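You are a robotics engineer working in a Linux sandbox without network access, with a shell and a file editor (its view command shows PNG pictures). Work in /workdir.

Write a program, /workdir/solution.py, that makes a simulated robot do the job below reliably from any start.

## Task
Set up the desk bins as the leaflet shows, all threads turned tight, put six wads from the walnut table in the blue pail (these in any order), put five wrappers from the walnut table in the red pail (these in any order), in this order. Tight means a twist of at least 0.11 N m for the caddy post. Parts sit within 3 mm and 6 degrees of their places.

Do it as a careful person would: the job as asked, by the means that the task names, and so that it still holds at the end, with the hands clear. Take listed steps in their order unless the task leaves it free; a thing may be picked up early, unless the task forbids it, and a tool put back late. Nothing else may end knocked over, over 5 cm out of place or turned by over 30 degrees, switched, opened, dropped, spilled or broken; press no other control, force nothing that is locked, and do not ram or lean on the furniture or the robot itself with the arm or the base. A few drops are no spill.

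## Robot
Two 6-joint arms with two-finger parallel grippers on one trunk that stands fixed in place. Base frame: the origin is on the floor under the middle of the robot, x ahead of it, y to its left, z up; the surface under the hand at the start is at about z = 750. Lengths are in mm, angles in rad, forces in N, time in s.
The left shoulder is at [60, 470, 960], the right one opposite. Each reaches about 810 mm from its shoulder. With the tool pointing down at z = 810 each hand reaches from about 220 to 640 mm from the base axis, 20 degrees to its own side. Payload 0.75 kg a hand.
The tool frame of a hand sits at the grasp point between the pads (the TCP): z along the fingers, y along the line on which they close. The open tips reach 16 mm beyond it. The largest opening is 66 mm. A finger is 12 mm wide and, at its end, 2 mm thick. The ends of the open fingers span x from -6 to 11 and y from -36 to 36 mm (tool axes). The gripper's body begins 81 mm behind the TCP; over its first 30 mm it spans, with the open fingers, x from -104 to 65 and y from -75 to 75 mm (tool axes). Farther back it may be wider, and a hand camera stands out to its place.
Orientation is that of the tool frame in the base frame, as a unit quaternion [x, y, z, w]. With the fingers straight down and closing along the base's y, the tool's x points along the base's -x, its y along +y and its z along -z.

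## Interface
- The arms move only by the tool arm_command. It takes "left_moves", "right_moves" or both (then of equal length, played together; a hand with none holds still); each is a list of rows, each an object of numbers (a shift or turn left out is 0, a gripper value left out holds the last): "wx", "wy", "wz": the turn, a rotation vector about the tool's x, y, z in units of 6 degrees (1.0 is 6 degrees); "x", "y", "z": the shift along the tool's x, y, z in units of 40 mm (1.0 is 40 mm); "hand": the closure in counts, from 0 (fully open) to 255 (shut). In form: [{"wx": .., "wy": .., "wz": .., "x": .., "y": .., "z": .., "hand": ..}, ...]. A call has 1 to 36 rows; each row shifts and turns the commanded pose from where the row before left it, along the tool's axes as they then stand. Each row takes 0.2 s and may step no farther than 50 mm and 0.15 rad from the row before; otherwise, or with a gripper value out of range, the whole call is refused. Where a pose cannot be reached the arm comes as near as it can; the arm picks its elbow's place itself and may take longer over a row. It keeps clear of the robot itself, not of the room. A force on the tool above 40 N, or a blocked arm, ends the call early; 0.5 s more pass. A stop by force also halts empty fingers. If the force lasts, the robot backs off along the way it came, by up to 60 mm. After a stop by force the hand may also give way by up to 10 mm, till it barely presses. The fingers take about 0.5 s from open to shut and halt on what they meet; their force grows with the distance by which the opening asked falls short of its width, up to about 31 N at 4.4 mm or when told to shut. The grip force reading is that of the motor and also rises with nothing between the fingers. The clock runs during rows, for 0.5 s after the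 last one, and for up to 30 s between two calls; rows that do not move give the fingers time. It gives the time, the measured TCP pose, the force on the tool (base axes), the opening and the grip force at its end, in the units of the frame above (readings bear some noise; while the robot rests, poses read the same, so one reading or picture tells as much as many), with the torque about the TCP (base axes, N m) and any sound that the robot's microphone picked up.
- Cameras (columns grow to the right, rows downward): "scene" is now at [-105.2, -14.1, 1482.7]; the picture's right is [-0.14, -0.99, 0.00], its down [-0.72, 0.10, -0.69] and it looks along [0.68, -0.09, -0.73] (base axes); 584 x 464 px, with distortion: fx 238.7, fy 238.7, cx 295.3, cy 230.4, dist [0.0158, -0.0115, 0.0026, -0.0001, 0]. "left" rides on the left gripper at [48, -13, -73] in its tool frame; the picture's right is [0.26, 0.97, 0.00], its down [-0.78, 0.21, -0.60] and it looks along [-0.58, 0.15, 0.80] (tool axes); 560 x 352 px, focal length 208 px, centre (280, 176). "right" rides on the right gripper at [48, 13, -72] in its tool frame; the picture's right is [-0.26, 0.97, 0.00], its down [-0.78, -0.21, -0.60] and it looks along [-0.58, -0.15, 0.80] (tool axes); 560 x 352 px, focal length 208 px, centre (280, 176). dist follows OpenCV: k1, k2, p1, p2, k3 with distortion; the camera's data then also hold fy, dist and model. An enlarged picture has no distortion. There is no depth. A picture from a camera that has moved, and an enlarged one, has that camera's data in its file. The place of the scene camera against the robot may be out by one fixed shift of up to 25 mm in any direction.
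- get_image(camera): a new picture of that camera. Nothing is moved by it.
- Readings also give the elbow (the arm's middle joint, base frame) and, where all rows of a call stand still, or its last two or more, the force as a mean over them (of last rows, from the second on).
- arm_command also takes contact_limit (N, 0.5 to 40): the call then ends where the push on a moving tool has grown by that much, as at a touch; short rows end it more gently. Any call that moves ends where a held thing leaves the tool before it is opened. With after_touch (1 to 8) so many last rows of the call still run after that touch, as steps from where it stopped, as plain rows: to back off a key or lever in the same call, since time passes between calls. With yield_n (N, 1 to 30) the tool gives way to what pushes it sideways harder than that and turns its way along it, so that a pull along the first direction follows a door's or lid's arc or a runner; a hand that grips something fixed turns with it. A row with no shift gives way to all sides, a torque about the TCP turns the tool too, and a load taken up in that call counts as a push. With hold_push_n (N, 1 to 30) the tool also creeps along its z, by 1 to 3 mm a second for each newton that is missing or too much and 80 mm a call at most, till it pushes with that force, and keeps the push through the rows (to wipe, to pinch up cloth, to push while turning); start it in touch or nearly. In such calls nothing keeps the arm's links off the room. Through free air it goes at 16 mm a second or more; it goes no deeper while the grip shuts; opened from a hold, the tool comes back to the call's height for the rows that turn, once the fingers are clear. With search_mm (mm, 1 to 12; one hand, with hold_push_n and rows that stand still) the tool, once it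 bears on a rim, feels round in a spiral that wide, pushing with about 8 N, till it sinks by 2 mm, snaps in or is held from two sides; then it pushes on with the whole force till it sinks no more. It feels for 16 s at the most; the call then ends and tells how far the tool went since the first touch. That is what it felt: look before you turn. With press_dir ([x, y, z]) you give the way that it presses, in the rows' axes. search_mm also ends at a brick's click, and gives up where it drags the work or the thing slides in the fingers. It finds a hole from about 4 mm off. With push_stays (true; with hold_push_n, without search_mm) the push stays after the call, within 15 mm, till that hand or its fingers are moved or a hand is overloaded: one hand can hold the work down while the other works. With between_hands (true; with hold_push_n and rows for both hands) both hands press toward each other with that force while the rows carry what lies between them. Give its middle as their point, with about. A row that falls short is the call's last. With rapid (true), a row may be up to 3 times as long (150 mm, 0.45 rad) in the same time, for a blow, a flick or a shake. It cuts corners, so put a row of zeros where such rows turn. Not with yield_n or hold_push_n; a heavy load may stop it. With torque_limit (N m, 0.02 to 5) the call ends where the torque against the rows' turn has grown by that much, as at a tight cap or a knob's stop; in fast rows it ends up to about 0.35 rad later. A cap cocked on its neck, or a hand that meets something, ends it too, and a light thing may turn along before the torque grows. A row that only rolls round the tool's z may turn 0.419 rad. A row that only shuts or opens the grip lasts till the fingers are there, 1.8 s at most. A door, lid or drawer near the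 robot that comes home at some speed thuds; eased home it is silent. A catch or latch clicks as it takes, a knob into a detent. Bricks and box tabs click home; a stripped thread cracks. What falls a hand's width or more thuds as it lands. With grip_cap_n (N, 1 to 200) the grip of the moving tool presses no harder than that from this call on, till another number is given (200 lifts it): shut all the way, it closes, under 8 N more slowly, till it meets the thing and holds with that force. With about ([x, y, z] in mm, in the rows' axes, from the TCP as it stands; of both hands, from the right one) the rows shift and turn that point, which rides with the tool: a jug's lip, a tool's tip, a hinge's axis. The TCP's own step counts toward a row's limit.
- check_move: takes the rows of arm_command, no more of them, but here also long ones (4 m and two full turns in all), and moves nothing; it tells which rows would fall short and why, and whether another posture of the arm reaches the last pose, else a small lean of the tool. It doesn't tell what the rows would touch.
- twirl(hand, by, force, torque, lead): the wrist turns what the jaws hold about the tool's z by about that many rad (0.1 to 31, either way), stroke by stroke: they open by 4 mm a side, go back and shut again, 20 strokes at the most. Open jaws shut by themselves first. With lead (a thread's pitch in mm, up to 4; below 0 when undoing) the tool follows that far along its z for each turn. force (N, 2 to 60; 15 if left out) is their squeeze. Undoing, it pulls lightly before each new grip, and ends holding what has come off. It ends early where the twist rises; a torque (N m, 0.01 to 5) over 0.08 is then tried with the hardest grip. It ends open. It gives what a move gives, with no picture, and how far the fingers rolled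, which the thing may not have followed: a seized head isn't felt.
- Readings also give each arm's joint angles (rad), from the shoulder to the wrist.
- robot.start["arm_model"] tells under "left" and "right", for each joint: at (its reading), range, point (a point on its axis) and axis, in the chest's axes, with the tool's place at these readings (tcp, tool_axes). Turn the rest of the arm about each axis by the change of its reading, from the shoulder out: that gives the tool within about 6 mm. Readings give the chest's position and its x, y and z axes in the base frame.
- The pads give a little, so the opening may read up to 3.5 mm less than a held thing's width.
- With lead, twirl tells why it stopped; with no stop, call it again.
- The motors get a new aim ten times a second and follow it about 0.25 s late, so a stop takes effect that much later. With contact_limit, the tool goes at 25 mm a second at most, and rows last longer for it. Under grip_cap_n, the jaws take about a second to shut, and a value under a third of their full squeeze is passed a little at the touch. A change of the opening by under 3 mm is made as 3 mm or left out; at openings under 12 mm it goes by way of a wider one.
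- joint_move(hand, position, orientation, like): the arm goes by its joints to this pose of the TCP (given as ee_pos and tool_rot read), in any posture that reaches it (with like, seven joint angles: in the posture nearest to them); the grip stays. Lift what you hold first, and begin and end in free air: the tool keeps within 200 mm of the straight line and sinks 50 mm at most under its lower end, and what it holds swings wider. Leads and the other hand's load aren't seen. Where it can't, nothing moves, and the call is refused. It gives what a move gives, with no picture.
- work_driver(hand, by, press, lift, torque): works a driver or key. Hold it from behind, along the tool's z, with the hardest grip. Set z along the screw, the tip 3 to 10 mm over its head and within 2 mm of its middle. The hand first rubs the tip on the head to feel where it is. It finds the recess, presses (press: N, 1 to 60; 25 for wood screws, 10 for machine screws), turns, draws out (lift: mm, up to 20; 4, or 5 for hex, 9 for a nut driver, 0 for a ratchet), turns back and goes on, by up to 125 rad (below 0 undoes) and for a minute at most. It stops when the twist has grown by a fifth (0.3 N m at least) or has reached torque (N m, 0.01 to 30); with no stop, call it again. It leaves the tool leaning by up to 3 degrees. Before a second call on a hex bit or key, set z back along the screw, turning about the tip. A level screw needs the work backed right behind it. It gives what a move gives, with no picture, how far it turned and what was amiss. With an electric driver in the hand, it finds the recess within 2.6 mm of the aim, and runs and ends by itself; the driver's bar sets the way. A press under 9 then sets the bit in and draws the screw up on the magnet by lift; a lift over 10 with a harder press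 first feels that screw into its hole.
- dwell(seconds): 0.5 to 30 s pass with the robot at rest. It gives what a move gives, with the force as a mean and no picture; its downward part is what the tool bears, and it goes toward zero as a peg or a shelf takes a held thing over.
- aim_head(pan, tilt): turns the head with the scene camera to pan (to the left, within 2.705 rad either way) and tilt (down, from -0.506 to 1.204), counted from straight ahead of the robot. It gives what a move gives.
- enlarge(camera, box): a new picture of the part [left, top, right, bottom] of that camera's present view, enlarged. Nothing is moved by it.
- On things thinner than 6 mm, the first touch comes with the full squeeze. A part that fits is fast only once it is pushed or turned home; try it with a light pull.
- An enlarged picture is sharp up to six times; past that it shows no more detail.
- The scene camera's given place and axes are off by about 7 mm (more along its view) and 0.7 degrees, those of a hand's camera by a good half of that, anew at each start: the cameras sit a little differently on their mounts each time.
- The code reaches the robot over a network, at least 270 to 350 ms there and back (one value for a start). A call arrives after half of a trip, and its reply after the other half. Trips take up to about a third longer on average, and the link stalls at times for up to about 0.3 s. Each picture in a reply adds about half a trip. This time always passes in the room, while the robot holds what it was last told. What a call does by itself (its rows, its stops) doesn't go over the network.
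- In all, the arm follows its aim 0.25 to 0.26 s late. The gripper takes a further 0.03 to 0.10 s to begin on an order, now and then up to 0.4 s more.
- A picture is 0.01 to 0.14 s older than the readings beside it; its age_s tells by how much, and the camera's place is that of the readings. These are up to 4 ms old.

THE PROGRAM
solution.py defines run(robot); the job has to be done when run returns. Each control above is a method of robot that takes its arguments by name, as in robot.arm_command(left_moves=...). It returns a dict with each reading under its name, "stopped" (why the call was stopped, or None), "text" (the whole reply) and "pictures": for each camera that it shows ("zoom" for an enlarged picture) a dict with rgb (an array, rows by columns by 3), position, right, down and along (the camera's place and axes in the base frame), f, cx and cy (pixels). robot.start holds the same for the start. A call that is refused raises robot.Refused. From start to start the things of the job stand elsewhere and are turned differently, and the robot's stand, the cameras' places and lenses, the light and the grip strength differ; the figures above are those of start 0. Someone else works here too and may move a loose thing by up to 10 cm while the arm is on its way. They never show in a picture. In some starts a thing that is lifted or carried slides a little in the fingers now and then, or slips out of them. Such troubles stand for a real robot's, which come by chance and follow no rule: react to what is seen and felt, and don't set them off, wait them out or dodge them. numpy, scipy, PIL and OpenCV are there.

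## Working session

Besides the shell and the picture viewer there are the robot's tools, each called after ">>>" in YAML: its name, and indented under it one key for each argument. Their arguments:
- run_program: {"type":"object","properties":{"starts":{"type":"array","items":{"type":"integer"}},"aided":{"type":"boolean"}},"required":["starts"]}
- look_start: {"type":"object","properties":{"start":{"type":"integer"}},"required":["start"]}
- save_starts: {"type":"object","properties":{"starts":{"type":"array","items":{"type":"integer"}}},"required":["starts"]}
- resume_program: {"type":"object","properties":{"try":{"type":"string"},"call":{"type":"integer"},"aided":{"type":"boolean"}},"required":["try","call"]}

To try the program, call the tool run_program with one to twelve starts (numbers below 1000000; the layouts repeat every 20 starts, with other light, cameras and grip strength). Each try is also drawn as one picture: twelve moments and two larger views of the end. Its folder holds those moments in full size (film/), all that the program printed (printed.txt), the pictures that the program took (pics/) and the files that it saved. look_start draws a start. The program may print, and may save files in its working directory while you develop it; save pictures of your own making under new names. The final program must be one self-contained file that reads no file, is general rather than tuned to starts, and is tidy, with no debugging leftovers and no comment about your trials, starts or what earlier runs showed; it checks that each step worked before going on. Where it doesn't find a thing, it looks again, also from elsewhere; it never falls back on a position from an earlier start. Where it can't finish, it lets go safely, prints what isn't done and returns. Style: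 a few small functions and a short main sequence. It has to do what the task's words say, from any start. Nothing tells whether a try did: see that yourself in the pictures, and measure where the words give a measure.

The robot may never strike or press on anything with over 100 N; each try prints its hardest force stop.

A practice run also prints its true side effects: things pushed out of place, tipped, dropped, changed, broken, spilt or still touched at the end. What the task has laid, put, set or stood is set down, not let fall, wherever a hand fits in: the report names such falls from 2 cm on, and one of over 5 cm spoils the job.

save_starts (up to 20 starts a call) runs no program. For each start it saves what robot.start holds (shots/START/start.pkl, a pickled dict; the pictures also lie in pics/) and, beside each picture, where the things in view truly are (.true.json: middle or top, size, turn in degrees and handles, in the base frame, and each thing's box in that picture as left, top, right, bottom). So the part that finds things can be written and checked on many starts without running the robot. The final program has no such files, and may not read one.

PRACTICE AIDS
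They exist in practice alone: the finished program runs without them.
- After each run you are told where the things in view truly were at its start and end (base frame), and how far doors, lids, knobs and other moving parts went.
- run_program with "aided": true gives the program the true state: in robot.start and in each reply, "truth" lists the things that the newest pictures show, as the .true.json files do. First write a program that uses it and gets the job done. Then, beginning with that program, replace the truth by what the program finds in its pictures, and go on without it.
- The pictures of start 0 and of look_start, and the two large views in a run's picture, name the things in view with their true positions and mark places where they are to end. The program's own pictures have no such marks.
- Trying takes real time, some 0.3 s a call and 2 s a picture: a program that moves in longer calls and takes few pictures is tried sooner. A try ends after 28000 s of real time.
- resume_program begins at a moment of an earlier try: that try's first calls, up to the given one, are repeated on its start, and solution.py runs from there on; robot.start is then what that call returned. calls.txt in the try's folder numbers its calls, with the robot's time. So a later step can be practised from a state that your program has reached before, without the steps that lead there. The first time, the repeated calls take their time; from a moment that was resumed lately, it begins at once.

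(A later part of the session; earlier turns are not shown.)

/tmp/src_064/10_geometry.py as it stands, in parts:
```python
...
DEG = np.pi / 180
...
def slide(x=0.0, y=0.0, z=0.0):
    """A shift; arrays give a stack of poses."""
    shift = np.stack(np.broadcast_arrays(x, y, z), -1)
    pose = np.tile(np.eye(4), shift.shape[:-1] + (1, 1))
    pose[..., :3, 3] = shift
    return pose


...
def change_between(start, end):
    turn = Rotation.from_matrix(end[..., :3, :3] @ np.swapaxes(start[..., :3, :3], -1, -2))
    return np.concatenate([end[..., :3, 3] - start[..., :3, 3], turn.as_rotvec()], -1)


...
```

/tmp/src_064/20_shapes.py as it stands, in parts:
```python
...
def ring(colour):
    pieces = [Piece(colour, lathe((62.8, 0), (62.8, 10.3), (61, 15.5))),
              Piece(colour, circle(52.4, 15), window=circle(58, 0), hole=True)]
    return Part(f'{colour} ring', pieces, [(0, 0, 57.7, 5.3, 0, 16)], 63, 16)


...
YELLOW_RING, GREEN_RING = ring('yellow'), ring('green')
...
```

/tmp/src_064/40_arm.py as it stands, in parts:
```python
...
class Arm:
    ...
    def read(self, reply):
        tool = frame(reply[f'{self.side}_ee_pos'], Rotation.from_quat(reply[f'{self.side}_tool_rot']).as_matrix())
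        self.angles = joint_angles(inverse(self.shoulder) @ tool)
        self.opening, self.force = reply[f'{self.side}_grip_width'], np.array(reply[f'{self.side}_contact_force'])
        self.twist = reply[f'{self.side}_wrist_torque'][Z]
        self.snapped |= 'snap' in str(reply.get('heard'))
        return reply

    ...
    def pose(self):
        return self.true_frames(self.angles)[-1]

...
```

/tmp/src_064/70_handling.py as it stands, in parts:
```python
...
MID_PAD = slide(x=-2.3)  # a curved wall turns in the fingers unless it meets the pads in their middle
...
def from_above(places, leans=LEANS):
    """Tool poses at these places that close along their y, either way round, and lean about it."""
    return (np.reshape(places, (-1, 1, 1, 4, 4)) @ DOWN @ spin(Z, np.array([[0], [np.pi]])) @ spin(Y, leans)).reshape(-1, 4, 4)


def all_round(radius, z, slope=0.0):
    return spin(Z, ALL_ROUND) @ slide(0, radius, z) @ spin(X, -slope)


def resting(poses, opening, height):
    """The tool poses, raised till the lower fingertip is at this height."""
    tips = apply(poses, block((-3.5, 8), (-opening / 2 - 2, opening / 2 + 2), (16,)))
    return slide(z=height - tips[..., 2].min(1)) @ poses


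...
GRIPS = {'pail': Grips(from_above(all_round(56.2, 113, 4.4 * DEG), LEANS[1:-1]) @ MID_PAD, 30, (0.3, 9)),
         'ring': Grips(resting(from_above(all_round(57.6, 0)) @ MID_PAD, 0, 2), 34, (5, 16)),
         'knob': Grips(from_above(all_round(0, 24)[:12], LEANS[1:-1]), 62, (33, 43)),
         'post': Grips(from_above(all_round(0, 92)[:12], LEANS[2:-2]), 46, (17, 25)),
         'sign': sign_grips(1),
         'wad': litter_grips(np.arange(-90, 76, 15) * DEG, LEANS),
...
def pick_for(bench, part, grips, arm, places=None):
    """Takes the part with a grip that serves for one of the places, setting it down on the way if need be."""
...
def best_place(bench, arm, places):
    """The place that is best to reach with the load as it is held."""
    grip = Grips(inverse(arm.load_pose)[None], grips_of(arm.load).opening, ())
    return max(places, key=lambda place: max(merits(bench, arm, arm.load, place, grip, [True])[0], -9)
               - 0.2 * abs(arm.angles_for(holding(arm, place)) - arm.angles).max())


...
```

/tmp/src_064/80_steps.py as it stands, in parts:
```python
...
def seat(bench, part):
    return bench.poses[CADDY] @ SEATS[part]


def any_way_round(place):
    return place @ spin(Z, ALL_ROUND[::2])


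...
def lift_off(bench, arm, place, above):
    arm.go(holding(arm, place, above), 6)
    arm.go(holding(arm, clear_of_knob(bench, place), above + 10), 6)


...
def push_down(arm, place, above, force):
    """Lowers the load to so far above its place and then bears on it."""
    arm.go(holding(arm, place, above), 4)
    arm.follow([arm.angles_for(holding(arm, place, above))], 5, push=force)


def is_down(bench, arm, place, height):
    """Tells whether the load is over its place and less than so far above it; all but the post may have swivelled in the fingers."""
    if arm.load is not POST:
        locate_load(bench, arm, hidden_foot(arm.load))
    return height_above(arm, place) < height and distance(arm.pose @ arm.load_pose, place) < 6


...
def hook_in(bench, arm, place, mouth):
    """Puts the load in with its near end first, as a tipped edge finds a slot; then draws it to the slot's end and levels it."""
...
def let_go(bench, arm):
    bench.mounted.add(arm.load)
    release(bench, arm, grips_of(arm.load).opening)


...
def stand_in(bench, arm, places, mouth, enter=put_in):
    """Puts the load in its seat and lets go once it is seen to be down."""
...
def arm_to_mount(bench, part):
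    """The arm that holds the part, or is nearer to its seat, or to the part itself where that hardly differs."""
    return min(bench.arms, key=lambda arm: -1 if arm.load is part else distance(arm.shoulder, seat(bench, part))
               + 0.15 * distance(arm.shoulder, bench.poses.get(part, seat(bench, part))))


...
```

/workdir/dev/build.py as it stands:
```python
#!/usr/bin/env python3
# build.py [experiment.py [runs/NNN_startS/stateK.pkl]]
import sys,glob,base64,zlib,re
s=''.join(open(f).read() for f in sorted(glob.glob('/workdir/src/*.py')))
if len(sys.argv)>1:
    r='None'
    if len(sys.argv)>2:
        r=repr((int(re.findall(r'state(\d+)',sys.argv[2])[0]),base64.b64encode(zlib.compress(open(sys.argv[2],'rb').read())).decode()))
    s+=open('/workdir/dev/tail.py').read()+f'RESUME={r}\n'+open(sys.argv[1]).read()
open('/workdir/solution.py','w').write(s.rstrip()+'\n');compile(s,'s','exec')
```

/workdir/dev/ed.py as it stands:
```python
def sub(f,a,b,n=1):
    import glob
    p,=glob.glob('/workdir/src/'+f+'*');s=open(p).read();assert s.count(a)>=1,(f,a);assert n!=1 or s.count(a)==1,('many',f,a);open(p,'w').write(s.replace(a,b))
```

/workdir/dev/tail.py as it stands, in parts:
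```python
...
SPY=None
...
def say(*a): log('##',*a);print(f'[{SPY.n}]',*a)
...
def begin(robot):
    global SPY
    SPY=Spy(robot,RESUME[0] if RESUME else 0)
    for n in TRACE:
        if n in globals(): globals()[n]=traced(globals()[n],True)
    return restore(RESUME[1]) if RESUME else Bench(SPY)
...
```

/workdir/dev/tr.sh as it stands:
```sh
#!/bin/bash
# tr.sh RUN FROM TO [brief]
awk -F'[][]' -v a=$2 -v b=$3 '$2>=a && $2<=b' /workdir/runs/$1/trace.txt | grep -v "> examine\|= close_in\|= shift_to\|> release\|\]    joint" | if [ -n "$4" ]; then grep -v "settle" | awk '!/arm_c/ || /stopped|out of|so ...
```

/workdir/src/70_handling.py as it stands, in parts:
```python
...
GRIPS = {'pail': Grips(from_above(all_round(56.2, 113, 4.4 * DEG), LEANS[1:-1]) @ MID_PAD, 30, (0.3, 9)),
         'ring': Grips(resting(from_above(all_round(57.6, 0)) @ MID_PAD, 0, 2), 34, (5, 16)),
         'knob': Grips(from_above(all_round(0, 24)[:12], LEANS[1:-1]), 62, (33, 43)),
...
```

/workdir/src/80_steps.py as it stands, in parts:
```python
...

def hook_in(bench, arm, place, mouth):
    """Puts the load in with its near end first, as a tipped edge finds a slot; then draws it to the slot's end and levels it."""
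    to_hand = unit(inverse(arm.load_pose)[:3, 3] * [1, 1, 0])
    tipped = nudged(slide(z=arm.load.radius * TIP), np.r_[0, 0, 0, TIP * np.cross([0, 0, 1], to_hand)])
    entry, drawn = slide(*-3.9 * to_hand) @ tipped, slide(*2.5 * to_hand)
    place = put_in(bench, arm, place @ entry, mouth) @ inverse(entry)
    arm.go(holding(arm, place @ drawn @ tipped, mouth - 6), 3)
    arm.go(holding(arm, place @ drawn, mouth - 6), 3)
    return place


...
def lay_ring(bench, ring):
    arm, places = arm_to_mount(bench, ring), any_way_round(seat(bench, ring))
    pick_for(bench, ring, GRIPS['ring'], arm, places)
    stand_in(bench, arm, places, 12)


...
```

```bash
cd /workdir && python3 - <<'E'
exec(open('dev/ed.py').read())
sub('70',"resting(from_above(all_round(57.6, 0)) @ MID_PAD, 0, 2)","resting(from_above(all_round(57.6, 0)), 0, 3)")
sub('80','''    """Puts the load in with its near end first, as a tipped edge finds a slot; then draws it to the slot's end and levels it."""
''','''    """Puts the load's held end in first, as a tipped edge finds its way; then draws that end to its stop and levels the load."""
''')
sub('80','''    entry, drawn = slide(*-3.9 * to_hand) @ tipped, slide(*2.5 * to_hand)
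''','''    outward = to_hand if arm.load in SIGNS else -to_hand  # a sign goes into its seat, a ring over it
    entry, drawn = slide(*-3.0 * outward) @ tipped, slide(*2.5 * outward)
''')
sub('80',"    stand_in(bench, arm, places, 12)\n","    stand_in(bench, arm, places, 12, hook_in)\n")
E
cat > dev/x5.py <<'E'
ERR=[np.zeros(2)]
_mu=measure_up
def measure_up(b,arm,place,above):
    return slide(*ERR[0])@_mu(b,arm,place,above)
def run(robot):
  try:
    b=begin(robot);ring=RING
    arm, places = arm_to_mount(b, ring), any_way_round(seat(b, ring))
    pick_for(b, ring, GRIPS['ring'], arm, places)
    for e in ((0,0),(2.2,0),(-2.2,0),(0,2.2),(0,-2.2),(0,0)):
        ERR[0]=np.array(e,float);n=SPY.n
        place=hook_in(b,arm,best_place(b,arm,places),12)
        push_down(arm, place, 1, 0)
        ok=is_down(b,arm,place,9)
        say(e,ok,SPY.n-n,'calls',change_between(place,arm.pose@arm.load_pose)/[1,1,1,DEG,DEG,DEG],'w',arm.opening,'F',arm.force,[(t['name'],t.get('middle')) for t in SPY.truth if 'pail' in t['name'] and (ring.name[:4] in t['name'] or ('blue' if ring is YELLOW_RING else 'red') in t['name'])])
        lift_off(b,arm,place,20)
    say('DONE')
  except Exception: say(traceback.format_exc()[-700:])
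RING=YELLOW_RING
E
python3 dev/build.py dev/x5.py runs/064_start57/state410.pkl; python3 -c "
import json,glob
f=sorted(glob.glob('/workdir/shots/*/pics/*.true.json')+glob.glob('/workdir/shots/*/*.true.json'))[0];print(open(f).read()[:600])"
```

```text
{"time_s": 0.0, "things": [{"name": "bin caddy", "centre": [580.0, -99.0, 765.0], "size": [300.0, 148.0, 30.0], "yaw": -88.0, "tilt": 0, "foot_top_z": [750.0, 780.0], "box": [94, 163, 270, 238]}, {"name": "blue pail", "centre": [664.0, 139.0, 810.0], "size": [116.0, 116.0, 120.0], "yaw": 90.0, "tilt": 0, "foot_top_z": [750.0, 870.0], "box": [263, 229, 330, 315]}, {"name": "blue sign", "centre": [516.0, -536.0, 779.0], "size": [70.0, 4.0, 42.0], "yaw": -112.0, "tilt": 0, "foot_top_z": [758.0, 800.0]}, {"name": "red pail", "centre": [629.0, -343.0, 810.0], "size": [116.0, 116.0, 120.0], "yaw": 1
```

```bash
cd /workdir && sed -i "s/t.get('middle')) for/t.get('centre'),t.get('tilt')) for/" dev/x5.py && python3 dev/build.py dev/x5.py runs/064_start57/state410.pkl
```

```text
(no output)
```

>>> resume_program:
  try: "064_start57"
  call: 410
  aided: true

```text
start 57: the program ran to its end; ended at 840 s after 86 calls; force stops 0; side effects: bins blue is still touched; bins blue ring is still touched; picture: runs/065_start57/film.png
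truly, at the start (base frame, mm): bin caddy middle [499.0, 137.0, 765.0], turned -75.0 degrees; blue pail middle [595.0, 380.0, 810.0], turned -86.0 degrees; blue sign middle [477.0, -309.0, 779.0], turned -101.0 degrees; red pail middle [595.0, -105.0, 810.0], turned -90.0 degrees; red sign middle [442.0, -302.0, 779.0], turned -101.0 degrees; caddy post middle [511.0, -315.0, 834.0], turned 79.0 degrees; carrying knob middle [439.0, 532.0, 767.0], turned 95.0 degrees; yellow pail ring middle [553.0, 655.0, 758.0], turned 162.0 degrees; green pail ring middle [620.0, -258.0, 758.0], turned -91.0 degrees; wad middle [735.0, 432.0, 761.0], turned -47.0 degrees; wad middle [477.0, -402.0, 763.0], turned -172.0 degrees; wad middle [422.0, -160.0, 762.0], turned 4.0 degrees; wad middle [376.0, -280.0, 763.0], turned 178.0 degrees; wad middle [559.0, 518.0, 762.0], turned 61.0 degrees; wad middle [360.0, 429.0, 763.0], turned -124.0 degrees; wrapper middle [442.0, 410.0, 760.0], turned -102.0 degrees
truly, at the end (base frame, mm): bin caddy middle [349.0, -1.0, 765.0], turned -90.0 degrees; blue pail middle [362.0, 97.0, 840.0], turned -86.0 degrees; blue sign middle [475.0, -309.0, 779.0], turned -101.0 degrees; red pail middle [365.0, -82.0, 818.0], turned -88.0 degrees; red sign middle [440.0, -302.0, 779.0], turned -101.0 degrees; caddy post middle [363.0, -1.0, 842.0], turned -16.0 degrees; carrying knob middle [363.0, -1.0, 923.0], turned -25.0 degrees; yellow pail ring middle [362.0, 95.0, 909.0], turned 102.0 degrees; green pail ring middle [620.0, -258.0, 758.0], turned -91.0 degrees; wad middle [499.0, -157.0, 762.0], turned 4.0 degrees; blue pail top [362.0, 100.0, 784.0], turned -86.0 degrees; wad middle [477.0, -402.0, 763.0], turned -172.0 degrees; wad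 middle [735.0, 432.0, 761.0], turned -47.0 degrees; wad middle [376.0, -280.0, 763.0], turned 178.0 degrees; wad middle [559.0, 518.0, 762.0], turned 61.0 degrees; wad middle [360.0, 429.0, 763.0], turned -124.0 degrees
[444] (0, 0) True 21 calls [ 1.   2.5  3.1 -1.7  0.8 -0.2] w 9.0 F [1.4 0.7 4.8] [('blue pail', [364.0, 77.0, 818.0], 0), ('yellow pail ring', [364.0, 77.0, 876.0], 2), ('blue pail', None, None)]
[466] (2.2, 0) True 20 calls [-0.8  1.   5.3 -1.5  2.6 -0.5] w 9.0 F [-4.7  6.   3.7] [('blue pail', [365.0, 77.0, 819.0], 1), ('yellow pail ring', [366.0, 76.0, 878.0], 3), ('blue pail', None, None)]
[487] (-2.2, 0) True 19 calls [ 1.7  1.1  2.6 -0.1 -0.1 -0. ] w 9.0 F [-2.5  3.7  9.1] [('blue pail', [365.0, 79.0, 818.0], 0), ('yellow pail ring', [365.0, 78.0, 876.0], 0), ('blue pail', None, None)]
[496] ^^^^^^^^^^^^^^^^^^^^^^^^^^^
  File "solution.py", line 2108, in g
    try: r=f(*a,**k)
           ~^^^^^^^^
  File "solution.py", line 1683, in put_in
    place = measure_up(bench, arm, place, mouth + 16)
  File "solution.py", line 2197, in measure_up
    return slide(*ERR[0])@_mu(b,arm,place,above)
                          ~~~^^^^^^^^^^^^^^^^^^^
  File "solution.py", line 1660, in measure_up
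    place = slide(*(see_past_load(bench, arm, pail) - place)[:2, 3]) @ place
                    ~~~~~~~~~~~~~^^^^^^^^^^^^^^^^^^
  File "solution.py", line 1632, in see_past_load
    raise Trouble(f'the {part.name} is no longer where it was')
<run_path>.Trouble: the blue pail is no longer where it was
```

```bash
cd /workdir && W=200 dev/tr.sh 065_start57 419 496 | grep -v "trim\|fit caddy"
```

```text
[419] arm_c l n=4 p=[504.3 684.8 795.6] F=[-2.7 -1.6 0.8] w=34.0 T=-0.04 t=742.5
[420] arm_c l n=11 p=[504.7 683.5 793.6] F=[-0.6 -1.3 -1.3] w=34.0 T=-0.02 t=745.5
[420] settle [-1.9 0.5 -1. -0.2 0.5 -0.1] -> [-1.5 -0.8 -2.9 -0.1 0.3 -0.2] 1
[421] arm_c l n=5 {'contact_limit': 10} p=[504.2 681.1 771.2] F=[-0.1 0.4 1.1] w=34.0 T=-0.04 t=747.8
[422] arm_c l n=1 {'grip_cap_n': 200} p=[504.1 680.9 770.7] F=[-0.6 0.1 3.4] w=9.2 T=-0.03 t=749.1
[423] arm_c l n=6 p=[504.1 680.6 783.6] F=[ 1.2 0.2 -3.3] w=9.2 T=-0.03 t=751.1
[423] > hook_in left <[363.5 80.8 866. ] y-59.8 t0.0> 12
[423] > put_in left <[363.6 83.8 874.8] y-59.5 t8.0> 12
[424] arm_c l n=29 p=[366.8 156.1 916.8] F=[0.6 0.3 1.8] w=9.2 T=-0.05 t=757.9
[426] fit yellow ring <[366. 92.7 909.2] y-59.2 t9.0> d [ 0.7 -0.7 4. -1. -0.2 0. ] share 1.00
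[430] fit blue pail <[364.3 78.4 758. ] y-89.8 t0.0> d [ 0.8 -2.4 0. 0. 0. 0. ] share 0.65
[431] arm_c l n=3 p=[367.7 138.8 902.3] F=[-2.7 3. 0. ] w=9.2 T=-0.01 t=762.5
[432] arm_c l n=11 p=[367.1 139.3 901.3] F=[ 1.1 -0.9 -0.9] w=9.2 T=0.03 t=765.5
[433] arm_c l n=11 p=[366.2 139. 903.6] F=[ 1.7 -1.8 -0.1] w=9.2 T=0.01 t=768.5
[434] arm_c l n=11 p=[365.1 139.6 900.9] F=[ 1.4 -1.5 -0.4] w=9.2 T=0.01 t=771.6
[434] settle [ 1.8 -1.5 1.5 -0.1 -0.4 0. ] -> [-0.8 -0.8 0.1 0. 0.1 0.1] 3
[435] arm_c l n=5 p=[365.7 141.3 888.1] F=[-0.5 -0.4 0.2] w=9.2 T=0.0 t=773.4
[436] arm_c l n=2 p=[365.8 141.8 886.9] F=[ 2.9 -4.2 -0.9] w=9.2 T=-0.01 t=774.6
[438] fit yellow ring <[364.5 79.1 878.3] y-59.6 t8.0> d [ 0.4 -0.8 -0.1 -0.3 -0.1 -0. ] share 1.00
[438] is_down yellow ring True 3.7<10.5 [ 0.2 0.7 3.5 0. 0.2 -0.1] w 9.2
[438] = put_in left <[363.6 83.8 874.8] y-59.5 t8.0> 12 -> <[364.3 78.4 874.8] y-59.5 t8.0> 0.6s
[439] arm_c l n=5 p=[367.1 137.3 887.3] F=[-3.9 4.6 0.9] w=9.2 T=0.02 t=777.5
[440] arm_c l n=3 p=[368.7 135.6 889.7] F=[-3.1 5.2 2. ] w=9.2 T=-0.03 t=778.9
[440] = hook_in left <[363.5 80.8 866. ] y-59.8 t0.0> 12 -> <[364.2 75.4 866. ] y-59.8 t0.0> 0.6s
[441] arm_c l n=3 p=[368.3 138.7 885.2] F=[1.6 1.6 7.6] w=9.2 T=-0.06 t=780.3
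[442] arm_c l n=2 p=[368.4 139. 884.9] F=[1.4 0.7 4.8] w=9.0 T=-0.07 t=781.5
[444] fit yellow ring <[365.2 77.9 869.1] y-59.9 t1.8> d [-0.4 -1.2 1.6 -1.8 0.6 0. ] share 1.00
[444] is_down yellow ring True 5.1<9.0 [ 1. 2.5 3.1 -1.7 0.8 -0.2] w 9.0
[444] ## (0, 0) True 21 calls [ 1. 2.5 3.1 -1.7 0.8 -0.2] w 9.0 F [1.4 0.7 4.8] [('blue pail', [364.0, 77.0, 818.0], 0), ('yellow pail ring', [364.0, 77.0, 876.0], 2), ('blue pail', None, None)]
[445] arm_c l n=6 p=[368.6 137.2 902.8] F=[ 1.3 -0.2 -1.9] w=9.0 T=0.02 t=784.6
[446] arm_c l n=4 p=[368.3 146.6 911.6] F=[ 4.6 -4.6 -0.6] w=9.0 T=0.04 t=786.2
[446] > hook_in left <[363.5 80.8 866. ] y-59.8 t0.0> 12
[446] > put_in left <[363.6 83.8 874.8] y-59.5 t8.0> 12
[447] arm_c l n=2 p=[367.6 159.3 910.2] F=[ 3.4 -3.5 -1. ] w=9.0 T=-0.01 t=787.5
[449] fit yellow ring <[365.1 96.3 901.7] y-59.4 t8.2> d [-0. -1.4 -0.1 -0.4 0.3 -0. ] share 1.00
[453] fit blue pail <[365.7 78.9 758. ] y-89.8 t0.0> d [ 2.1 -1.9 0. 0. 0. 0. ] share 0.66
[454] arm_c l n=2 p=[369.8 142.4 900.6] F=[-2.7 2.9 0. ] w=9.0 T=0.0 t=791.8
[455] arm_c l n=11 p=[370.4 142.6 899.2] F=[-0.9 1.5 -0.8] w=9.0 T=0.03 t=794.9
[456] arm_c l n=11 p=[371.1 139.7 900.8] F=[ 1.1 -1.4 -0.1] w=9.0 T=0.0 t=797.9
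[456] settle [-0.5 2.1 -0.2 0. 0.2 0.1] -> [ 0.8 -0.6 -0. -0.1 -0. 0.2] 2
[457] arm_c l n=5 p=[370.1 141.4 891.7] F=[ 0.6 -0.9 2.4] w=9.0 T=-0.03 t=799.7
[458] arm_c l n=2 p=[369.3 141.8 888.4] F=[-1.9 1.9 0.5] w=9.0 T=-0.02 t=801.0
[460] fit yellow ring <[366.6 79.1 880.3] y-59.7 t8.2> d [-0. -1.2 0.2 -0.2 1.1 -0. ] share 0.99
[460] is_down yellow ring True 7.0<10.5 [-1.3 0.3 5.6 -0.1 1.3 -0.3] w 9.0
[460] = put_in left <[363.6 83.8 874.8] y-59.5 t8.0> 12 -> <[367.9 78.9 874.8] y-59.5 t8.0> 0.4s
[461] arm_c l n=3 p=[370.8 135.8 888.8] F=[-2. 2.4 0.1] w=9.0 T=-0.08 t=803.3
[462] arm_c l n=2 p=[372.1 134.7 889.9] F=[-3.6 4.3 2.2] w=9.0 T=-0.02 t=804.5
[462] = hook_in left <[363.5 80.8 866. ] y-59.8 t0.0> 12 -> <[367.8 75.9 866. ] y-59.8 t0.0> 0.4s
[463] arm_c l n=3 p=[371.1 136.8 886.2] F=[-1.4 3.6 9.7] w=9.0 T=-0.06 t=806.0
[464] arm_c l n=2 p=[371.2 137.2 886.1] F=[-4.7 6. 3.7] w=9.0 T=-0.09 t=807.2
[466] fit yellow ring <[367. 76.8 871.3] y-60.3 t3.0> d [-0.3 -1. 2.2 -1.6 2.4 0. ] share 0.98
[466] is_down yellow ring True 8.7<9.0 [-0.8 1. 5.3 -1.5 2.6 -0.5] w 9.0
[466] ## (2.2, 0) True 20 calls [-0.8 1. 5.3 -1.5 2.6 -0.5] w 9.0 F [-4.7 6. 3.7] [('blue pail', [365.0, 77.0, 819.0], 1), ('yellow pail ring', [366.0, 76.0, 878.0], 3), ('blue pail', None, None)]
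[467] arm_c l n=6 p=[370.6 134.7 901.9] F=[ 0.9 -0.4 -2. ] w=8.8 T=0.0 t=810.3
[468] arm_c l n=4 p=[370.2 146.1 911.2] F=[ 4.2 -4.4 0.5] w=8.8 T=0.03 t=811.9
[468] > hook_in left <[363.5 80.8 866. ] y-59.8 t0.0> 12
[468] > put_in left <[363.6 83.8 874.8] y-59.5 t8.0> 12
[469] arm_c l n=2 p=[366.7 157.4 909.7] F=[ 4.3 -4.4 -1.5] w=8.8 T=-0.03 t=813.3
[471] fit yellow ring <[365.1 95. 902.9] y-59.2 t9.3> d [ 1.1 -1.6 0.8 -1.6 0.5 -0. ] share 0.98
[475] fit blue pail <[366.1 81. 758. ] y-89.8 t0.0> d [ 2.4 0.5 0. 0. 0. -0. ] share 0.70
[476] arm_c l n=2 p=[365.4 142.3 902.3] F=[-3.3 3.7 -0.2] w=8.8 T=0.03 t=817.6
[477] arm_c l n=11 p=[365.4 142.4 900.9] F=[ 0.5 0.6 -0.4] w=8.8 T=-0.01 t=820.7
[477] settle [-0. 0.1 2. -0.1 0.2 -0. ] -> [-0. 0.2 0.6 -0.1 -0. 0. ] 1
[478] arm_c l n=5 p=[366.4 141.9 889.1] F=[ 0.2 -0.4 2.3] w=8.8 T=0.02 t=822.5
[479] arm_c l n=2 p=[366. 142.4 888.8] F=[ 3.3 -3.2 -1.7] w=8.8 T=0.01 t=823.8
[481] fit yellow ring <[364.9 80.1 880.7] y-59.4 t8.4> d [ 0.3 -1.2 -0.4 -0.5 -0. -0. ] share 0.98
[481] is_down yellow ring True 6.3<10.5 [ 1. -1. 5.9 -0.4 0.1 0. ] w 8.8
[481] = put_in left <[363.6 83.8 874.8] y-59.5 t8.0> 12 -> <[363.9 81. 874.8] y-59.5 t8.0> 0.4s
[482] arm_c l n=4 p=[366.7 137.8 888.9] F=[-3.6 3.4 0.4] w=8.8 T=0.03 t=826.4
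[483] arm_c l n=2 p=[367.1 135.3 889.9] F=[-3.3 3.3 0.2] w=8.8 T=0.01 t=827.6
[483] = hook_in left <[363.5 80.8 866. ] y-59.8 t0.0> 12 -> <[363.9 78. 866. ] y-59.8 t0.0> 0.4s
[484] arm_c l n=3 p=[367.3 139.4 886.3] F=[ 0.9 1.4 10.3] w=9.0 T=-0.02 t=829.1
[485] arm_c l n=1 p=[367.5 139.3 886.2] F=[-2.5 3.7 9.1] w=9.0 T=-0.08 t=830.1
[487] fit yellow ring <[365.5 79.1 868.6] y-59.8 t0.1> d [ 0.2 -0.8 -0.3 -0.2 0. -0. ] share 0.97
[487] is_down yellow ring True 2.8<9.0 [ 1.7 1.1 2.6 -0.1 -0.1 -0. ] w 9.0
[487] ## (-2.2, 0) True 19 calls [ 1.7 1.1 2.6 -0.1 -0.1 -0. ] w 9.0 F [-2.5 3.7 9.1] [('blue pail', [365.0, 79.0, 818.0], 0), ('yellow pail ring', [365.0, 78.0, 876.0], 0), ('blue pail', None, None)]
[488] arm_c l n=6 p=[364.5 136.3 901.6] F=[ 1. -1.9 -3.3] w=8.8 T=0.01 t=833.1
[489] arm_c l n=5 p=[365.4 149.5 911.3] F=[ 4.2 -5.3 -1.7] w=8.8 T=0.04 t=835.0
[489] > hook_in left <[363.5 80.8 866. ] y-59.8 t0.0> 12
[489] > put_in left <[363.5 83.8 874.8] y-59.5 t8.0> 12
[490] arm_c l n=2 p=[365. 157.2 910.3] F=[ 3.9 -3.7 -0.2] w=8.8 T=-0.01 t=836.2
[492] fit yellow ring <[363.3 95. 901.7] y-59.7 t7.6> d [-0.1 -0.7 -0.1 0.2 0.2 -0. ] share 0.97
[496] fit blue pail <[366.1 76.5 758. ] y-89.8 t0.0> d [ 2.4 -4. -0. 0. 0. 0. ] share 0.12
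[496] ! put_in the blue pail is no longer where it was
[496] ! hook_in the blue pail is no longer where it was
[496] ## ^^^^^^^^^^^^^^^^^^^^^^^^^^^
```

```bash
cd /workdir && python3 - <<'E'
exec(open('dev/ed.py').read())
sub('80','''def hook_in(bench, arm, place, mouth):
    """Puts the load's held end in first, as a tipped edge finds its way; then draws that end to its stop and levels the load."""
''','''def hook_in(bench, arm, place, mouth, offsets=(-3.9, 2.5)):
    """Puts the load's held end in first, as a tipped edge finds its way; then draws that end to its stop and levels the load.

    The offsets toward the held end are those at which it enters and to which it is drawn.
    """
''')
sub('80','''    outward = to_hand if arm.load in SIGNS else -to_hand  # a sign goes into its seat, a ring over it
    entry, drawn = slide(*-3.0 * outward) @ tipped, slide(*2.5 * outward)
''','''    entry, drawn = slide(*offsets[0] * to_hand) @ tipped, slide(*offsets[1] * to_hand)
''')
sub('80',"    stand_in(bench, arm, places, 12, hook_in)\n","    hook_in(bench, arm, best_place(bench, arm, places), 12, (3, -3))\n    let_go(bench, arm)\n")
E
W=220 dev/tr.sh 064_start56 60 345 b | grep -v "trim\|weigh" | head -150
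```

```text
[62] fit caddy <[581.6 -5.8 750. ] y-91.8 t0.0> d [ 0.2 -0.1 0. -0. -0. 0. ] share 0.88
[62] > clear_lane
[62] > shift_to wrapper a(33, 2) .
[62] > close_in right wrapper . <[ 5. 0. 18.5] y180.0 t0.0>
[64] = examine right wrapper -> True 0.0s
[71] > set_down right <[ 499. -361. 750.] y-143.9 t0.0>
[76] > shift_to wad a(110, 2) .
[76] > close_in left wad . <[ 0. 0. 18.5] y180.0 t0.0>
[80] = examine left wad -> True 0.0s
[86] > set_down left <[352. 395. 750.] y-121.5 t0.0>
[91] > shift_to wad a(95, 2) .
[91] > close_in left wad . <[ 0. 0. 20.3] y-165.0 t20.0>
[93] = examine left wad -> True 0.0s
[95] arm_c l n=4 {'contact_limit': 10} p=[338.3 -49.9 764. ] F=[ 2.7 -4. 1.8] w=65.7 T=0.02 t=172.4 stopped in row 4 (left hand): the force on the tool changed by as much as was asked
[101] > set_down left <[268. 290. 750.] y-138.6 t0.0>
[106] > shift_to wrapper a(32, 2) .
[106] > close_in right wrapper . <[ 0. 0. 18.5] y180.0 t0.0>
[110] = examine right wrapper -> True 0.0s
[117] > set_down right <[ 289. -235. 750.] y110.9 t0.0>
[122] > shift_to wad a(94, 2) .
[122] > close_in left wad . <[ 0. 0. 18.5] y180.0 t0.0>
[126] = examine left wad -> True 0.0s
[133] > set_down left <[394. 290. 750.] y178.8 t0.0>
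[138] > shift_to wrapper a(31, 2) .
[138] > shift_to wrapper a(154, 2) .
[138] > close_in left wrapper . <[ 0. 0. 18.5] y180.0 t0.0>
[141] = examine left wrapper -> True 0.0s
[143] arm_c l n=5 {'contact_limit': 10} p=[436.2 215. 765.9] F=[ 0.6 -1.5 4.3] w=65.9 T=0.03 t=270.2 stopped in row 5 (left hand): the force on the tool changed by as much as was asked
[148] > set_down left <[562. 374. 750.] y99.6 t0.0>
[153] > drag_once
[153] > lead_to caddy . <[346. 0. 750.] y-90.0 t0.0>
[153] = lead_to caddy . <[346. 0. 750.] y-90.0 t0.0> -> False 0.0s
[153] > lead_to caddy . <[451.6 -5.8 750. ] y-91.8 t0.0>
[153] = lead_to caddy . <[451.6 -5.8 750. ] y-91.8 t0.0> -> False 0.0s
[153] > lead_to caddy . <[451.6 -2.3 750. ] y-91.8 t0.0>
[153] = lead_to caddy . <[451.6 -2.3 750. ] y-91.8 t0.0> -> False 0.0s
[153] > lead_to caddy . <[511.6 -5.8 750. ] y-91.8 t0.0>
[153] = lead_to caddy . <[511.6 -5.8 750. ] y-91.8 t0.0> -> False 0.0s
[153] > lead_to caddy . <[511.6 -2.3 750. ] y-91.8 t0.0>
[153] = lead_to caddy . <[511.6 -2.3 750. ] y-91.8 t0.0> -> False 0.0s
[153] > lead_to caddy . <[451.6 -5.8 750. ] y-91.8 t0.0>
[153] > close_in right caddy . <[27.9 -2. 28.6] y105.0 t30.0>
[157] fit caddy <[581.4 -5.7 750. ] y-91.7 t0.0> d [-0.3 0.1 0. 0. 0. 0.1] share 0.93
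[157] = examine right caddy -> True 0.1s
[161] arm_c r n=5 {'contact_limit': 10} p=[568. -36.5 774.2] F=[ 9. 9.4 -2.1] w=26.6 T=-0.05 t=308.8 stopped in row 5 (right hand): the force on the tool changed by as much as was asked
[162] ! close_in the fingers met something on their way to the caddy
[162] ! lead_to the fingers met something on their way to the caddy
[162] ! drag_once the fingers met something on their way to the caddy
[162] ## trouble fetch_caddy 1 : the fingers met something on their way to the caddy
[162] checkpoint trouble 162
[162] > recover
[168] fit caddy <[581.5 -5.7 750. ] y-91.8 t0.0> d [ 0.1 0.1 0. 0. -0. -0.1] share 0.85
[172] fit caddy <[581.6 -5.7 750. ] y-91.8 t0.0> d [ 0.2 -0.1 0. 0. -0. 0. ] share 0.88
[172] > clear_lane
[172] > drag_once
[172] > lead_to caddy . <[346. 0. 750.] y-90.0 t0.0>
[172] = lead_to caddy . <[346. 0. 750.] y-90.0 t0.0> -> False 0.0s
[172] > lead_to caddy . <[451.6 -5.7 750. ] y-91.8 t0.0>
[172] = lead_to caddy . <[451.6 -5.7 750. ] y-91.8 t0.0> -> False 0.0s
[172] > lead_to caddy . <[451.6 -2.3 750. ] y-91.8 t0.0>
[172] = lead_to caddy . <[451.6 -2.3 750. ] y-91.8 t0.0> -> False 0.0s
[172] > lead_to caddy . <[511.6 -5.7 750. ] y-91.8 t0.0>
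[172] = lead_to caddy . <[511.6 -5.7 750. ] y-91.8 t0.0> -> False 0.0s
[172] > lead_to caddy . <[511.6 -2.3 750. ] y-91.8 t0.0>
[172] = lead_to caddy . <[511.6 -2.3 750. ] y-91.8 t0.0> -> False 0.0s
[172] > lead_to caddy . <[451.6 -5.7 750. ] y-91.8 t0.0>
[172] > close_in right caddy . <[ 33.9 -15.1 29.2] y120.0 t20.0>
[175] fit caddy <[581.5 -5.5 750. ] y-91.7 t0.0> d [-0.1 0.3 0. 0. 0. 0.1] share 0.94
[175] = examine right caddy -> True 0.1s
[178] arm_c r n=4 {'contact_limit': 10} p=[560.8 -37.5 781.9] F=[4. 3.7 0.4] w=26.2 T=0.0 t=337.4 stopped in row 4 (right hand): the force on the tool changed by as much as was asked
[183] = lead_to caddy . <[451.6 -5.7 750. ] y-91.8 t0.0> -> True 0.3s
[189] fit caddy <[458. -15.6 750. ] y-91.1 t0.0> d [ 6.4 -9.8 0. 0. 0. 0.8] share 0.90
[189] > clear_lane
[189] > drag_once
[189] > lead_to caddy . <[346. 0. 750.] y-90.0 t0.0>
[189] > close_in right caddy . <[ 0. 14. 28.] y90.0 t20.0>
[192] fit caddy <[457.5 -15. 750. ] y-91.0 t0.0> d [-0.6 0.5 0. -0. -0. 0.1] share 0.94
[192] = examine right caddy -> True 0.0s
[200] = lead_to caddy . <[346. 0. 750.] y-90.0 t0.0> -> True 0.1s
[206] fit caddy <[358.5 -8.7 750. ] y-91.7 t0.0> d [12.5 -8.7 0. 0. 0. -1.7] share 0.96
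[206] > clear_lane
[206] > drag_once
[206] > lead_to caddy . <[346. 0. 750.] y-90.0 t0.0>
[206] > close_in right caddy . <[ 0. 14. 28.] y90.0 t10.0>
[208] fit caddy <[358.8 -4.5 750. ] y-90.1 t0.0> d [0.3 4.2 0. 0. 0. 1.6] share 0.03
[208] fit caddy <[359.2 -4.5 750.2] y-89.9 t0.0> d [0.7 4.2 0.2 0. 0. 1.8] share 0.03
[208] fit caddy <[301.8 -10.2 757.4] y-90.9 t0.0> d [ 3. 1.8 7.4 -0. 0. 0.8] share 0.37
[208] ! examine the caddy is no longer where it was
[208] ! close_in the caddy is no longer where it was
[208] ! lead_to the caddy is no longer where it was
[208] ! drag_once the caddy is no longer where it was
[208] ## trouble fetch_caddy 1 : the caddy is no longer where it was
[208] checkpoint trouble 208
[208] > recover
[214] fit caddy <[365.6 -13.4 750. ] y-90.5 t0.0> d [ 7.1 -4.7 -0. -0. -0. 1.2] share 0.08
[215] fit caddy <[272.2 28. 750. ] y-90.6 t0.0> d [ 0.5 0.3 0. 0. 0. -0. ] share 0.71
[219] fit caddy <[272.2 27.9 750. ] y-90.6 t0.0> d [ 0. -0.1 0. 0. 0. 0. ] share 0.71
[219] > clear_lane
[219] > drag_once
[219] > lead_to caddy . <[346. 0. 750.] y-90.0 t0.0>
[219] > close_in right caddy . <[ 0. 14. 28.] y-90.0 t0.0>
[221] fit caddy <[271.4 29.6 750. ] y-90.9 t0.0> d [-0.8 1.7 0. -0. 0. -0.3] share 0.69
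[221] = examine right caddy -> True 0.1s
[228] = lead_to caddy . <[346. 0. 750.] y-90.0 t0.0> -> True 0.2s
[234] fit caddy <[338.9 -0.7 750. ] y-89.2 t0.0> d [-7.1 -0.7 0. 0. 0. 0.8] share 0.96
[234] > clear_lane
[234] > drag_once
[234] > lead_to caddy . <[346. 0. 750.] y-90.0 t0.0>
[234] > close_in left caddy . <[ 0. 14. 28.] y90.0 t10.0>
[236] fit caddy <[337.5 -0.3 750. ] y-89.4 t0.0> d [-1.4 0.5 0. 0. 0. -0.2] share 0.68
[236] = examine left caddy -> True 0.1s
[245] = lead_to caddy . <[346. 0. 750.] y-90.0 t0.0> -> True 0.2s
[251] fit caddy <[341.9 -3.3 750. ] y-90.0 t0.0> d [-4.1 -3.3 0. 0. 0. 0. ] share 0.90
[252] fit blue sign <[ 343.1 -353.9 758. ] y-92.3 t0.0> d [-0.3 0.3 -0. 0. -0. -0. ] share 1.00
[252] checkpoint bring the caddy within reach 252
[252] STEP calibrate the arms finely
[252] > calibrate left 9 40
[254] fit caddy <[340.6 -3.9 752.1] y-90.1 t0.6> d [-1.3 -0.6 2.1 -0.4 0.4 -0.1] share 0.97
[256] fit caddy <[340. -3.2 750.8] y-89.9 t0.1> d [-1.9 0.1 0.8 0. -0.1 0.1] share 0.92
[258] fit caddy <[341. -2.4 750.3] y-89.9 t0.2> d [-0.9 1. 0.3 -0. 0.2 0.1] share 0.91
[260] fit caddy <[341.5 -3.1 749.9] y-90.0 t0.1> d [-0.4 0.2 -0.1 0. -0.1 0. ] share 0.97
[262] fit caddy <[341. -3. 750.2] y-89.9 t0.1> d [-0.9 0.4 0.2 -0.1 0.1 0. ] share 0.98
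[268] fit caddy <[341.7 -3.1 750. ] y-90.0 t0.0> d [-0.2 0.2 0. 0. 0. 0. ] share 0.94
[268] > calibrate right 9 40
[270] fit caddy <[340.8 -1.7 751.4] y-89.9 t0.6> d [-0.9 1.4 1.4 0.1 0.6 0.1] share 0.92
[272] fit caddy <[340.7 -3.4 750.6] y-90.0 t0.2> d [-1. -0.2 0.6 -0. 0.2 -0. ] share 0.93
[274] fit caddy <[341.2 -3.2 749.6] y-89.9 t0.2> d [-0.5 -0. -0.4 0.1 -0.1 0.1] share 0.85
[276] fit caddy <[341.5 -3. 750.3] y-90.1 t0.2> d [-0.2 0.1 0.3 0.1 -0.2 -0.1] share 0.86
[278] fit caddy <[341.3 -2.6 750.5] y-89.9 t0.2> d [-0.4 0.5 0.5 0.1 -0.1 0. ] share 0.93
[284] fit caddy <[341.6 -3.2 750. ] y-90.0 t0.0> d [-0. -0. 0. 0. 0. -0.] share 0.94
[284] checkpoint calibrate the arms finely 284
[284] STEP screw the post tight
[284] > pick_for post . right a(12, 4, 4)
[284] > close_in right post . <[ 0. 0. 92.] y-135.0 t0.0>
[286] fit post <[ 376.8 -353.4 758. ] y-0.0 t0.0> d [-0.8 1.6 0. -0. 0. -0. ] share 1.00
[286] = examine right post -> True 0.0s
[292] > put_in right <[354.6 -2.4 766. ] y170.0 t0.0> 19
[295] fit post <[354.5 -5. 802. ] y169.8 t0.5> d [ 1.6 -1.1 -1.5 0.2 -0.3 -0. ] share 0.70
[297] fit caddy <[340.6 -2.3 750. ] y-90.0 t0.0> d [ 0.1 0.1 0. 0. 0. -0. ] share 0.91
[303] is_down post True 11.6<17.5 [ 1.6 -0.9 11.5 -0. 0.1 -0. ] w 20.7
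[303] = put_in right <[354.6 -2.4 766. ] y170.0 t0.0> 19 -> <[354.6 -2.3 766. ] y170.0 t0.0> 0.2s
[305] > screw_tight right
[307] arm_c r n=20 {'torque_limit': 0.06} p=[360.1 -2.2 872.9] F=[ 0.1 -0.3 1. ] w=20.7 T=0.0 t=573.9 stopped in row 6 (right hand): the torque grew by the amount asked
[307] > tighten right 0.08
[329] = tighten right 0.08 -> 0 0.0s
[337] ! screw_tight the fingers have lost the post
[337] ## trouble screw_post : the fingers have lost the post
[337] checkpoint trouble 337
[337] > recover
[343] fit caddy <[340.8 -2.2 750. ] y-89.9 t0.0> d [0.2 0.1 0. 0. 0. 0.1] share 0.79
```

```bash
cd /workdir && W=220 dev/tr.sh 064_start56 292 375 | grep -v "trim\|weigh" | head -120
```

```text
[292] arm_c r n=6 p=[ 372.7 -350.6 914.3] F=[-0.2 -0.5 -4.4] w=20.7 T=-0.03 t=545.7
[292] > put_in right <[354.6 -2.4 766. ] y170.0 t0.0> 19
[293] arm_c r n=22 p=[348.6 -3.1 897.8] F=[-4.6 -7.6 -1.3] w=20.7 T=-0.01 t=550.9
[295] fit post <[354.5 -5. 802. ] y169.8 t0.5> d [ 1.6 -1.1 -1.5 0.2 -0.3 -0. ] share 0.70
[297] fit caddy <[340.6 -2.3 750. ] y-90.0 t0.0> d [ 0.1 0.1 0. 0. 0. -0. ] share 0.91
[298] arm_c r n=1 p=[349.5 -2.3 886.2] F=[-4.1 -6.5 -0.4] w=20.7 T=-0.01 t=554.1
[299] arm_c r n=11 p=[349.9 -0.4 888.7] F=[-1.4 -2.8 0.1] w=20.7 T=-0.01 t=557.1
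[300] arm_c r n=11 p=[351. 0.2 890.8] F=[-5. -6.9 -1.8] w=20.7 T=-0.02 t=560.2
[301] arm_c r n=11 p=[349.2 0.7 885.5] F=[-4.9 -6.2 -1.3] w=20.7 T=0.0 t=563.3
[301] settle [-1.4 -2.4 -1.4 -0.4 0.2 -0.1] -> [-1.7 0.6 -2.1 -0. 0.1 0.2] 3
[302] arm_c r n=5 p=[352.5 -0.6 874.9] F=[0.8 1.6 1.5] w=20.7 T=0.01 t=565.1
[303] arm_c r n=3 p=[352.7 -0.7 874.1] F=[ 0.4 0.9 -0.8] w=20.7 T=-0.03 t=566.6
[303] is_down post True 11.6<17.5 [ 1.6 -0.9 11.5 -0. 0.1 -0. ] w 20.7
[303] = put_in right <[354.6 -2.4 766. ] y170.0 t0.0> 19 -> <[354.6 -2.3 766. ] y170.0 t0.0> 0.2s
[304] arm_c r n=5 p=[354.8 0.9 873. ] F=[ 3.9 4.9 11.9] w=20.7 T=-0.04 t=568.4
[305] arm_c r n=2 p=[354.6 0.8 873. ] F=[ 0.1 -0.5 9.7] w=20.7 T=0.01 t=569.6
[305] > screw_tight right
[306] arm_c r n=3 p=[354.5 0.6 873. ] F=[-4.1 -6.2 7.6] w=20.7 T=-0.01 t=571.1
[307] arm_c r n=20 {'torque_limit': 0.06} p=[360.1 -2.2 872.9] F=[ 0.1 -0.3 1. ] w=20.7 T=0.0 t=573.9 stopped in row 6 (right hand): the torque grew by the amount asked
[307] > tighten right 0.08
[308] arm_c r n=5 p=[360.3 -2.4 872.7] F=[-0.5 -0.8 12.8] w=20.7 T=0.02 t=575.8
[309] arm_c r n=3 p=[360.4 -2.7 872.6] F=[ 3.1 4. 15.1] w=20.7 T=0.07 t=577.3
[310] arm_c r n=3 p=[360.7 -2.9 872.6] F=[-0.2 -1.9 15.6] w=20.7 T=0.06 t=578.7
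[311] arm_c r n=3 p=[360.8 -3.1 872.6] F=[-1. -1.4 13.3] w=20.7 T=0.06 t=580.1
[312] arm_c r n=3 p=[360.9 -3.3 872.6] F=[ 0.1 -1.9 10.9] w=20.7 T=0.07 t=581.5
[313] arm_c r n=3 p=[361. -3.5 872.6] F=[-1.7 -5.8 13.4] w=20.7 T=0.04 t=583.1
[314] arm_c r n=3 p=[361.2 -3.8 872.6] F=[-1.3 -3. 12.8] w=20.7 T=0.0 t=584.6
[315] arm_c r n=3 p=[361.3 -3.9 872.5] F=[-1.8 -3.4 13. ] w=20.7 T=0.05 t=586.1
[316] arm_c r n=3 p=[361.4 -4.2 872.5] F=[-0.9 -4. 12.9] w=20.7 T=0.06 t=587.6
[317] arm_c r n=3 p=[361.3 -4.4 872.4] F=[-0.7 -2.1 14.8] w=20.7 T=0.09 t=589.0
[318] arm_c r n=3 p=[361.8 -4.9 872.3] F=[ 1. 0.9 14.7] w=20.7 T=0.08 t=590.5
[319] arm_c r n=3 p=[362.1 -5.2 872.2] F=[ 2. 2.1 15.6] w=20.7 T=0.07 t=591.9
[320] arm_c r n=3 p=[361.8 -5.5 872.4] F=[-2.9 -6.5 11.7] w=20.7 T=0.02 t=593.4
[321] arm_c r n=3 p=[361.9 -5.5 872.4] F=[ 1.4 -0.4 15.6] w=20.7 T=0.06 t=594.8
[322] arm_c r n=3 p=[362.4 -4.2 871.9] F=[ 1.8 2.2 16. ] w=20.9 T=0.07 t=596.2
[323] arm_c r n=3 p=[362.3 -4.4 872. ] F=[-3.2 -5.7 12.3] w=20.9 T=0.08 t=597.6
[324] arm_c r n=3 p=[362.3 -4.6 872. ] F=[-2. -5.3 12.5] w=20.9 T=0.05 t=599.0
[325] arm_c r n=3 p=[362.3 -4.7 872.3] F=[-3.6 -6.2 12.3] w=20.9 T=0.09 t=600.6
[326] arm_c r n=3 p=[362.1 -4.7 872.3] F=[-0.9 -4.3 12. ] w=20.9 T=0.04 t=602.0
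[327] arm_c r n=3 p=[362.1 -4.8 872.3] F=[-3.3 -6.7 13. ] w=20.9 T=0.02 t=603.5
[328] arm_c r n=3 p=[361.7 -4.1 872.2] F=[-1.8 -3.8 12.8] w=20.9 T=0.05 t=605.0
[329] arm_c r n=1 p=[362.1 -3.6 872.4] F=[1.5 2.6 2.8] w=20.9 T=0.01 t=606.0
[329] = tighten right 0.08 -> 0 0.0s
[330] arm_c r n=4 p=[361.8 -3.7 872.3] F=[ 0.7 0.1 10.8] w=20.7 T=0.03 t=607.6
[331] arm_c r n=13 {'torque_limit': 0.06} p=[362.9 -5.8 865.9] F=[1.5 1.2 1.8] w=20.7 T=0.03 t=612.2
[332] arm_c r n=1 p=[363.8 -4.7 865.3] F=[1.5 2.6 0.5] w=20.7 T=0.0 t=613.3
[333] arm_c r n=1 p=[363.2 -5.5 865.2] F=[-2.5 -4. -0.8] w=35.7 T=0.0 t=614.6
[334] arm_c r n=16 p=[364.1 -4. 867.2] F=[-1.6 -2.7 -0.2] w=35.7 T=-0.03 t=618.6
[335] arm_c r n=1 p=[364.1 -3.9 867.2] F=[-1.7 -3.3 0.1] w=0.0 T=0.0 t=619.9
[336] arm_c r n=1 p=[364.1 -3.9 867.2] F=[-2.1 -3.4 -0.4] w=65.7 T=0.03 t=621.3
[337] arm_c r n=4 p=[363.2 -5.1 905.1] F=[ 1.6 0.4 -1.7] w=65.7 T=0.03 t=623.0
[337] ! screw_tight the fingers have lost the post
[337] ## trouble screw_post : the fingers have lost the post
[337] checkpoint trouble 337
[337] > recover
[338] arm_c r n=29 p=[ 287.8 -521.2 1081.9] F=[ 2.2 -0.1 1.8] w=65.7 T=0.0 t=629.6
[343] fit caddy <[340.8 -2.2 750. ] y-89.9 t0.0> d [0.2 0.1 0. 0. 0. 0.1] share 0.79
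[343] > close_in right post . <[ 0. 0. 92.] y120.0 t0.0>
[344] arm_c r n=28 p=[350.9 0.4 929.3] F=[0.3 0.7 2. ] w=65.7 T=0.02 t=640.1
[345] fit post <[361.5 -1.5 766. ] y-89.9 t0.0> d [ 6.7 0.6 0. -0. -0. -0. ] share 0.32
[345] fit post <[371.5 2.6 783.8] y-89.9 t0.0> d [16.6 4.8 17.8 -0. -0. 0. ] share 0.30
[345] fit post <[352.9 34.8 752.6] y-89.9 t0.0> d [ -2.5 0.3 -13.4 -0. 0. -0. ] share 0.39
[345] ! examine the post is no longer where it was
[345] ! close_in the post is no longer where it was
[345] ## trouble screw_post : the post is no longer where it was
[345] checkpoint trouble 345
[345] > recover
[346] arm_c r n=27 p=[ 281.8 -521.2 1081.6] F=[ 2.4 -0.5 2.1] w=65.7 T=0.02 t=647.1
[351] fit caddy <[340.8 -2.2 750. ] y-89.9 t0.0> d [-0. 0. 0. 0. 0. 0.] share 0.80
[352] fit blue sign <[ 341.9 -353.3 758. ] y-92.4 t0.0> d [-0.3 0.5 -0. 0. -0. 0.1] share 1.00
[352] > close_in right post . <[ 0. 0. 92.] y60.0 t0.0>
[353] arm_c r n=19 p=[348. -1.9 930.6] F=[-4.4 -7.5 -1. ] w=65.7 T=0.01 t=656.4
[354] fit post <[354.3 -0.8 766. ] y-89.9 t0.0> d [-0.5 1.4 0. -0. 0. 0. ] share 0.44
[354] fit post <[358.4 -3.7 774.7] y-89.9 t0.0> d [ 3.5 -1.5 8.7 -0. 0. 0. ] share 0.52
[354] fit post <[350.5 20.5 751.7] y-89.9 t0.0> d [ 0.1 4.8 -14.3 0. 0. 0. ] share 0.34
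[354] = examine right post -> True 0.1s
[355] arm_c r n=1 p=[349.1 -1.5 930.4] F=[-1.7 -2.9 0. ] w=46.7 T=-0.02 t=658.1
[356] arm_c r n=3 p=[354.9 -2. 896.7] F=[2. 1.4 2.1] w=46.7 T=-0.02 t=659.6
[356] settle [ 0.4 -0.3 -0.4 0.1 -0. 0.1] -> [ 0.4 -0.3 -0.4 0.1 -0. 0.1] 0
[357] arm_c r n=4 {'contact_limit': 10} p=[354.6 -2. 869.8] F=[1.5 0.8 2. ] w=46.7 T=0.04 t=661.6
[358] arm_c r n=1 {'grip_cap_n': 200} p=[354.9 -2.1 869.3] F=[1. 1.1 2.8] w=0.0 T=-0.04 t=662.9
[359] arm_c r n=1 p=[354.8 -2.3 869.1] F=[-2.3 -4.3 -0.5] w=0.0 T=0.01 t=664.0
[360] arm_c r n=1 p=[354.8 -2.2 869.1] F=[-2.8 -4.6 0.3] w=46.7 T=-0.02 t=665.2
[361] arm_c r n=4 p=[354.4 -4.2 906.6] F=[ 0.5 -0.1 -2.4] w=46.7 T=-0.01 t=666.9
[361] ! close_in the fingers missed the post
[361] ## trouble screw_post : the fingers missed the post
[361] checkpoint trouble 361
[361] > recover
[362] arm_c r n=21 p=[ 284.9 -520. 1080.6] F=[ 2.2 -1.2 2. ] w=46.7 T=0.03 t=671.9
[367] fit caddy <[340.8 -2.2 750. ] y-89.9 t0.0> d [-0. 0. 0. 0. 0. -0.] share 0.79
[367] > close_in right post . <[ 0. 0. 92.] y-15.0 t0.0>
[368] arm_c r n=1 p=[ 280.2 -520.4 1077. ] F=[ 2.6 -0.5 1.8] w=65.7 T=-0.02 t=677.2
[369] arm_c r n=16 p=[348.9 -1.8 927.2] F=[0.5 1.2 2.4] w=65.7 T=-0.03 t=681.2
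[370] fit post <[352.3 3.6 766. ] y-89.9 t0.0> d [-2.6 5.8 -0. -0. -0. -0. ] share 0.34
[370] fit post <[356.2 6.9 756.6] y-89.9 t0.0> d [ 1.4 9.1 -9.4 0. -0. 0. ] share 0.42
[370] fit post <[380.1 6.9 766.2] y-89.9 t0.0> d [ 0.2 8.3 0.2 -0. -0. 0. ] share 0.33
[370] ! examine the post is no longer where it was
[370] ! close_in the post is no longer where it was
[370] ## trouble screw_post : the post is no longer where it was
[370] checkpoint trouble 370
[370] > recover
[371] arm_c r n=16 p=[ 283.2 -520.7 1082. ] F=[ 3.9 -0.3 1.2] w=65.7 T=0.02 t=685.8
```

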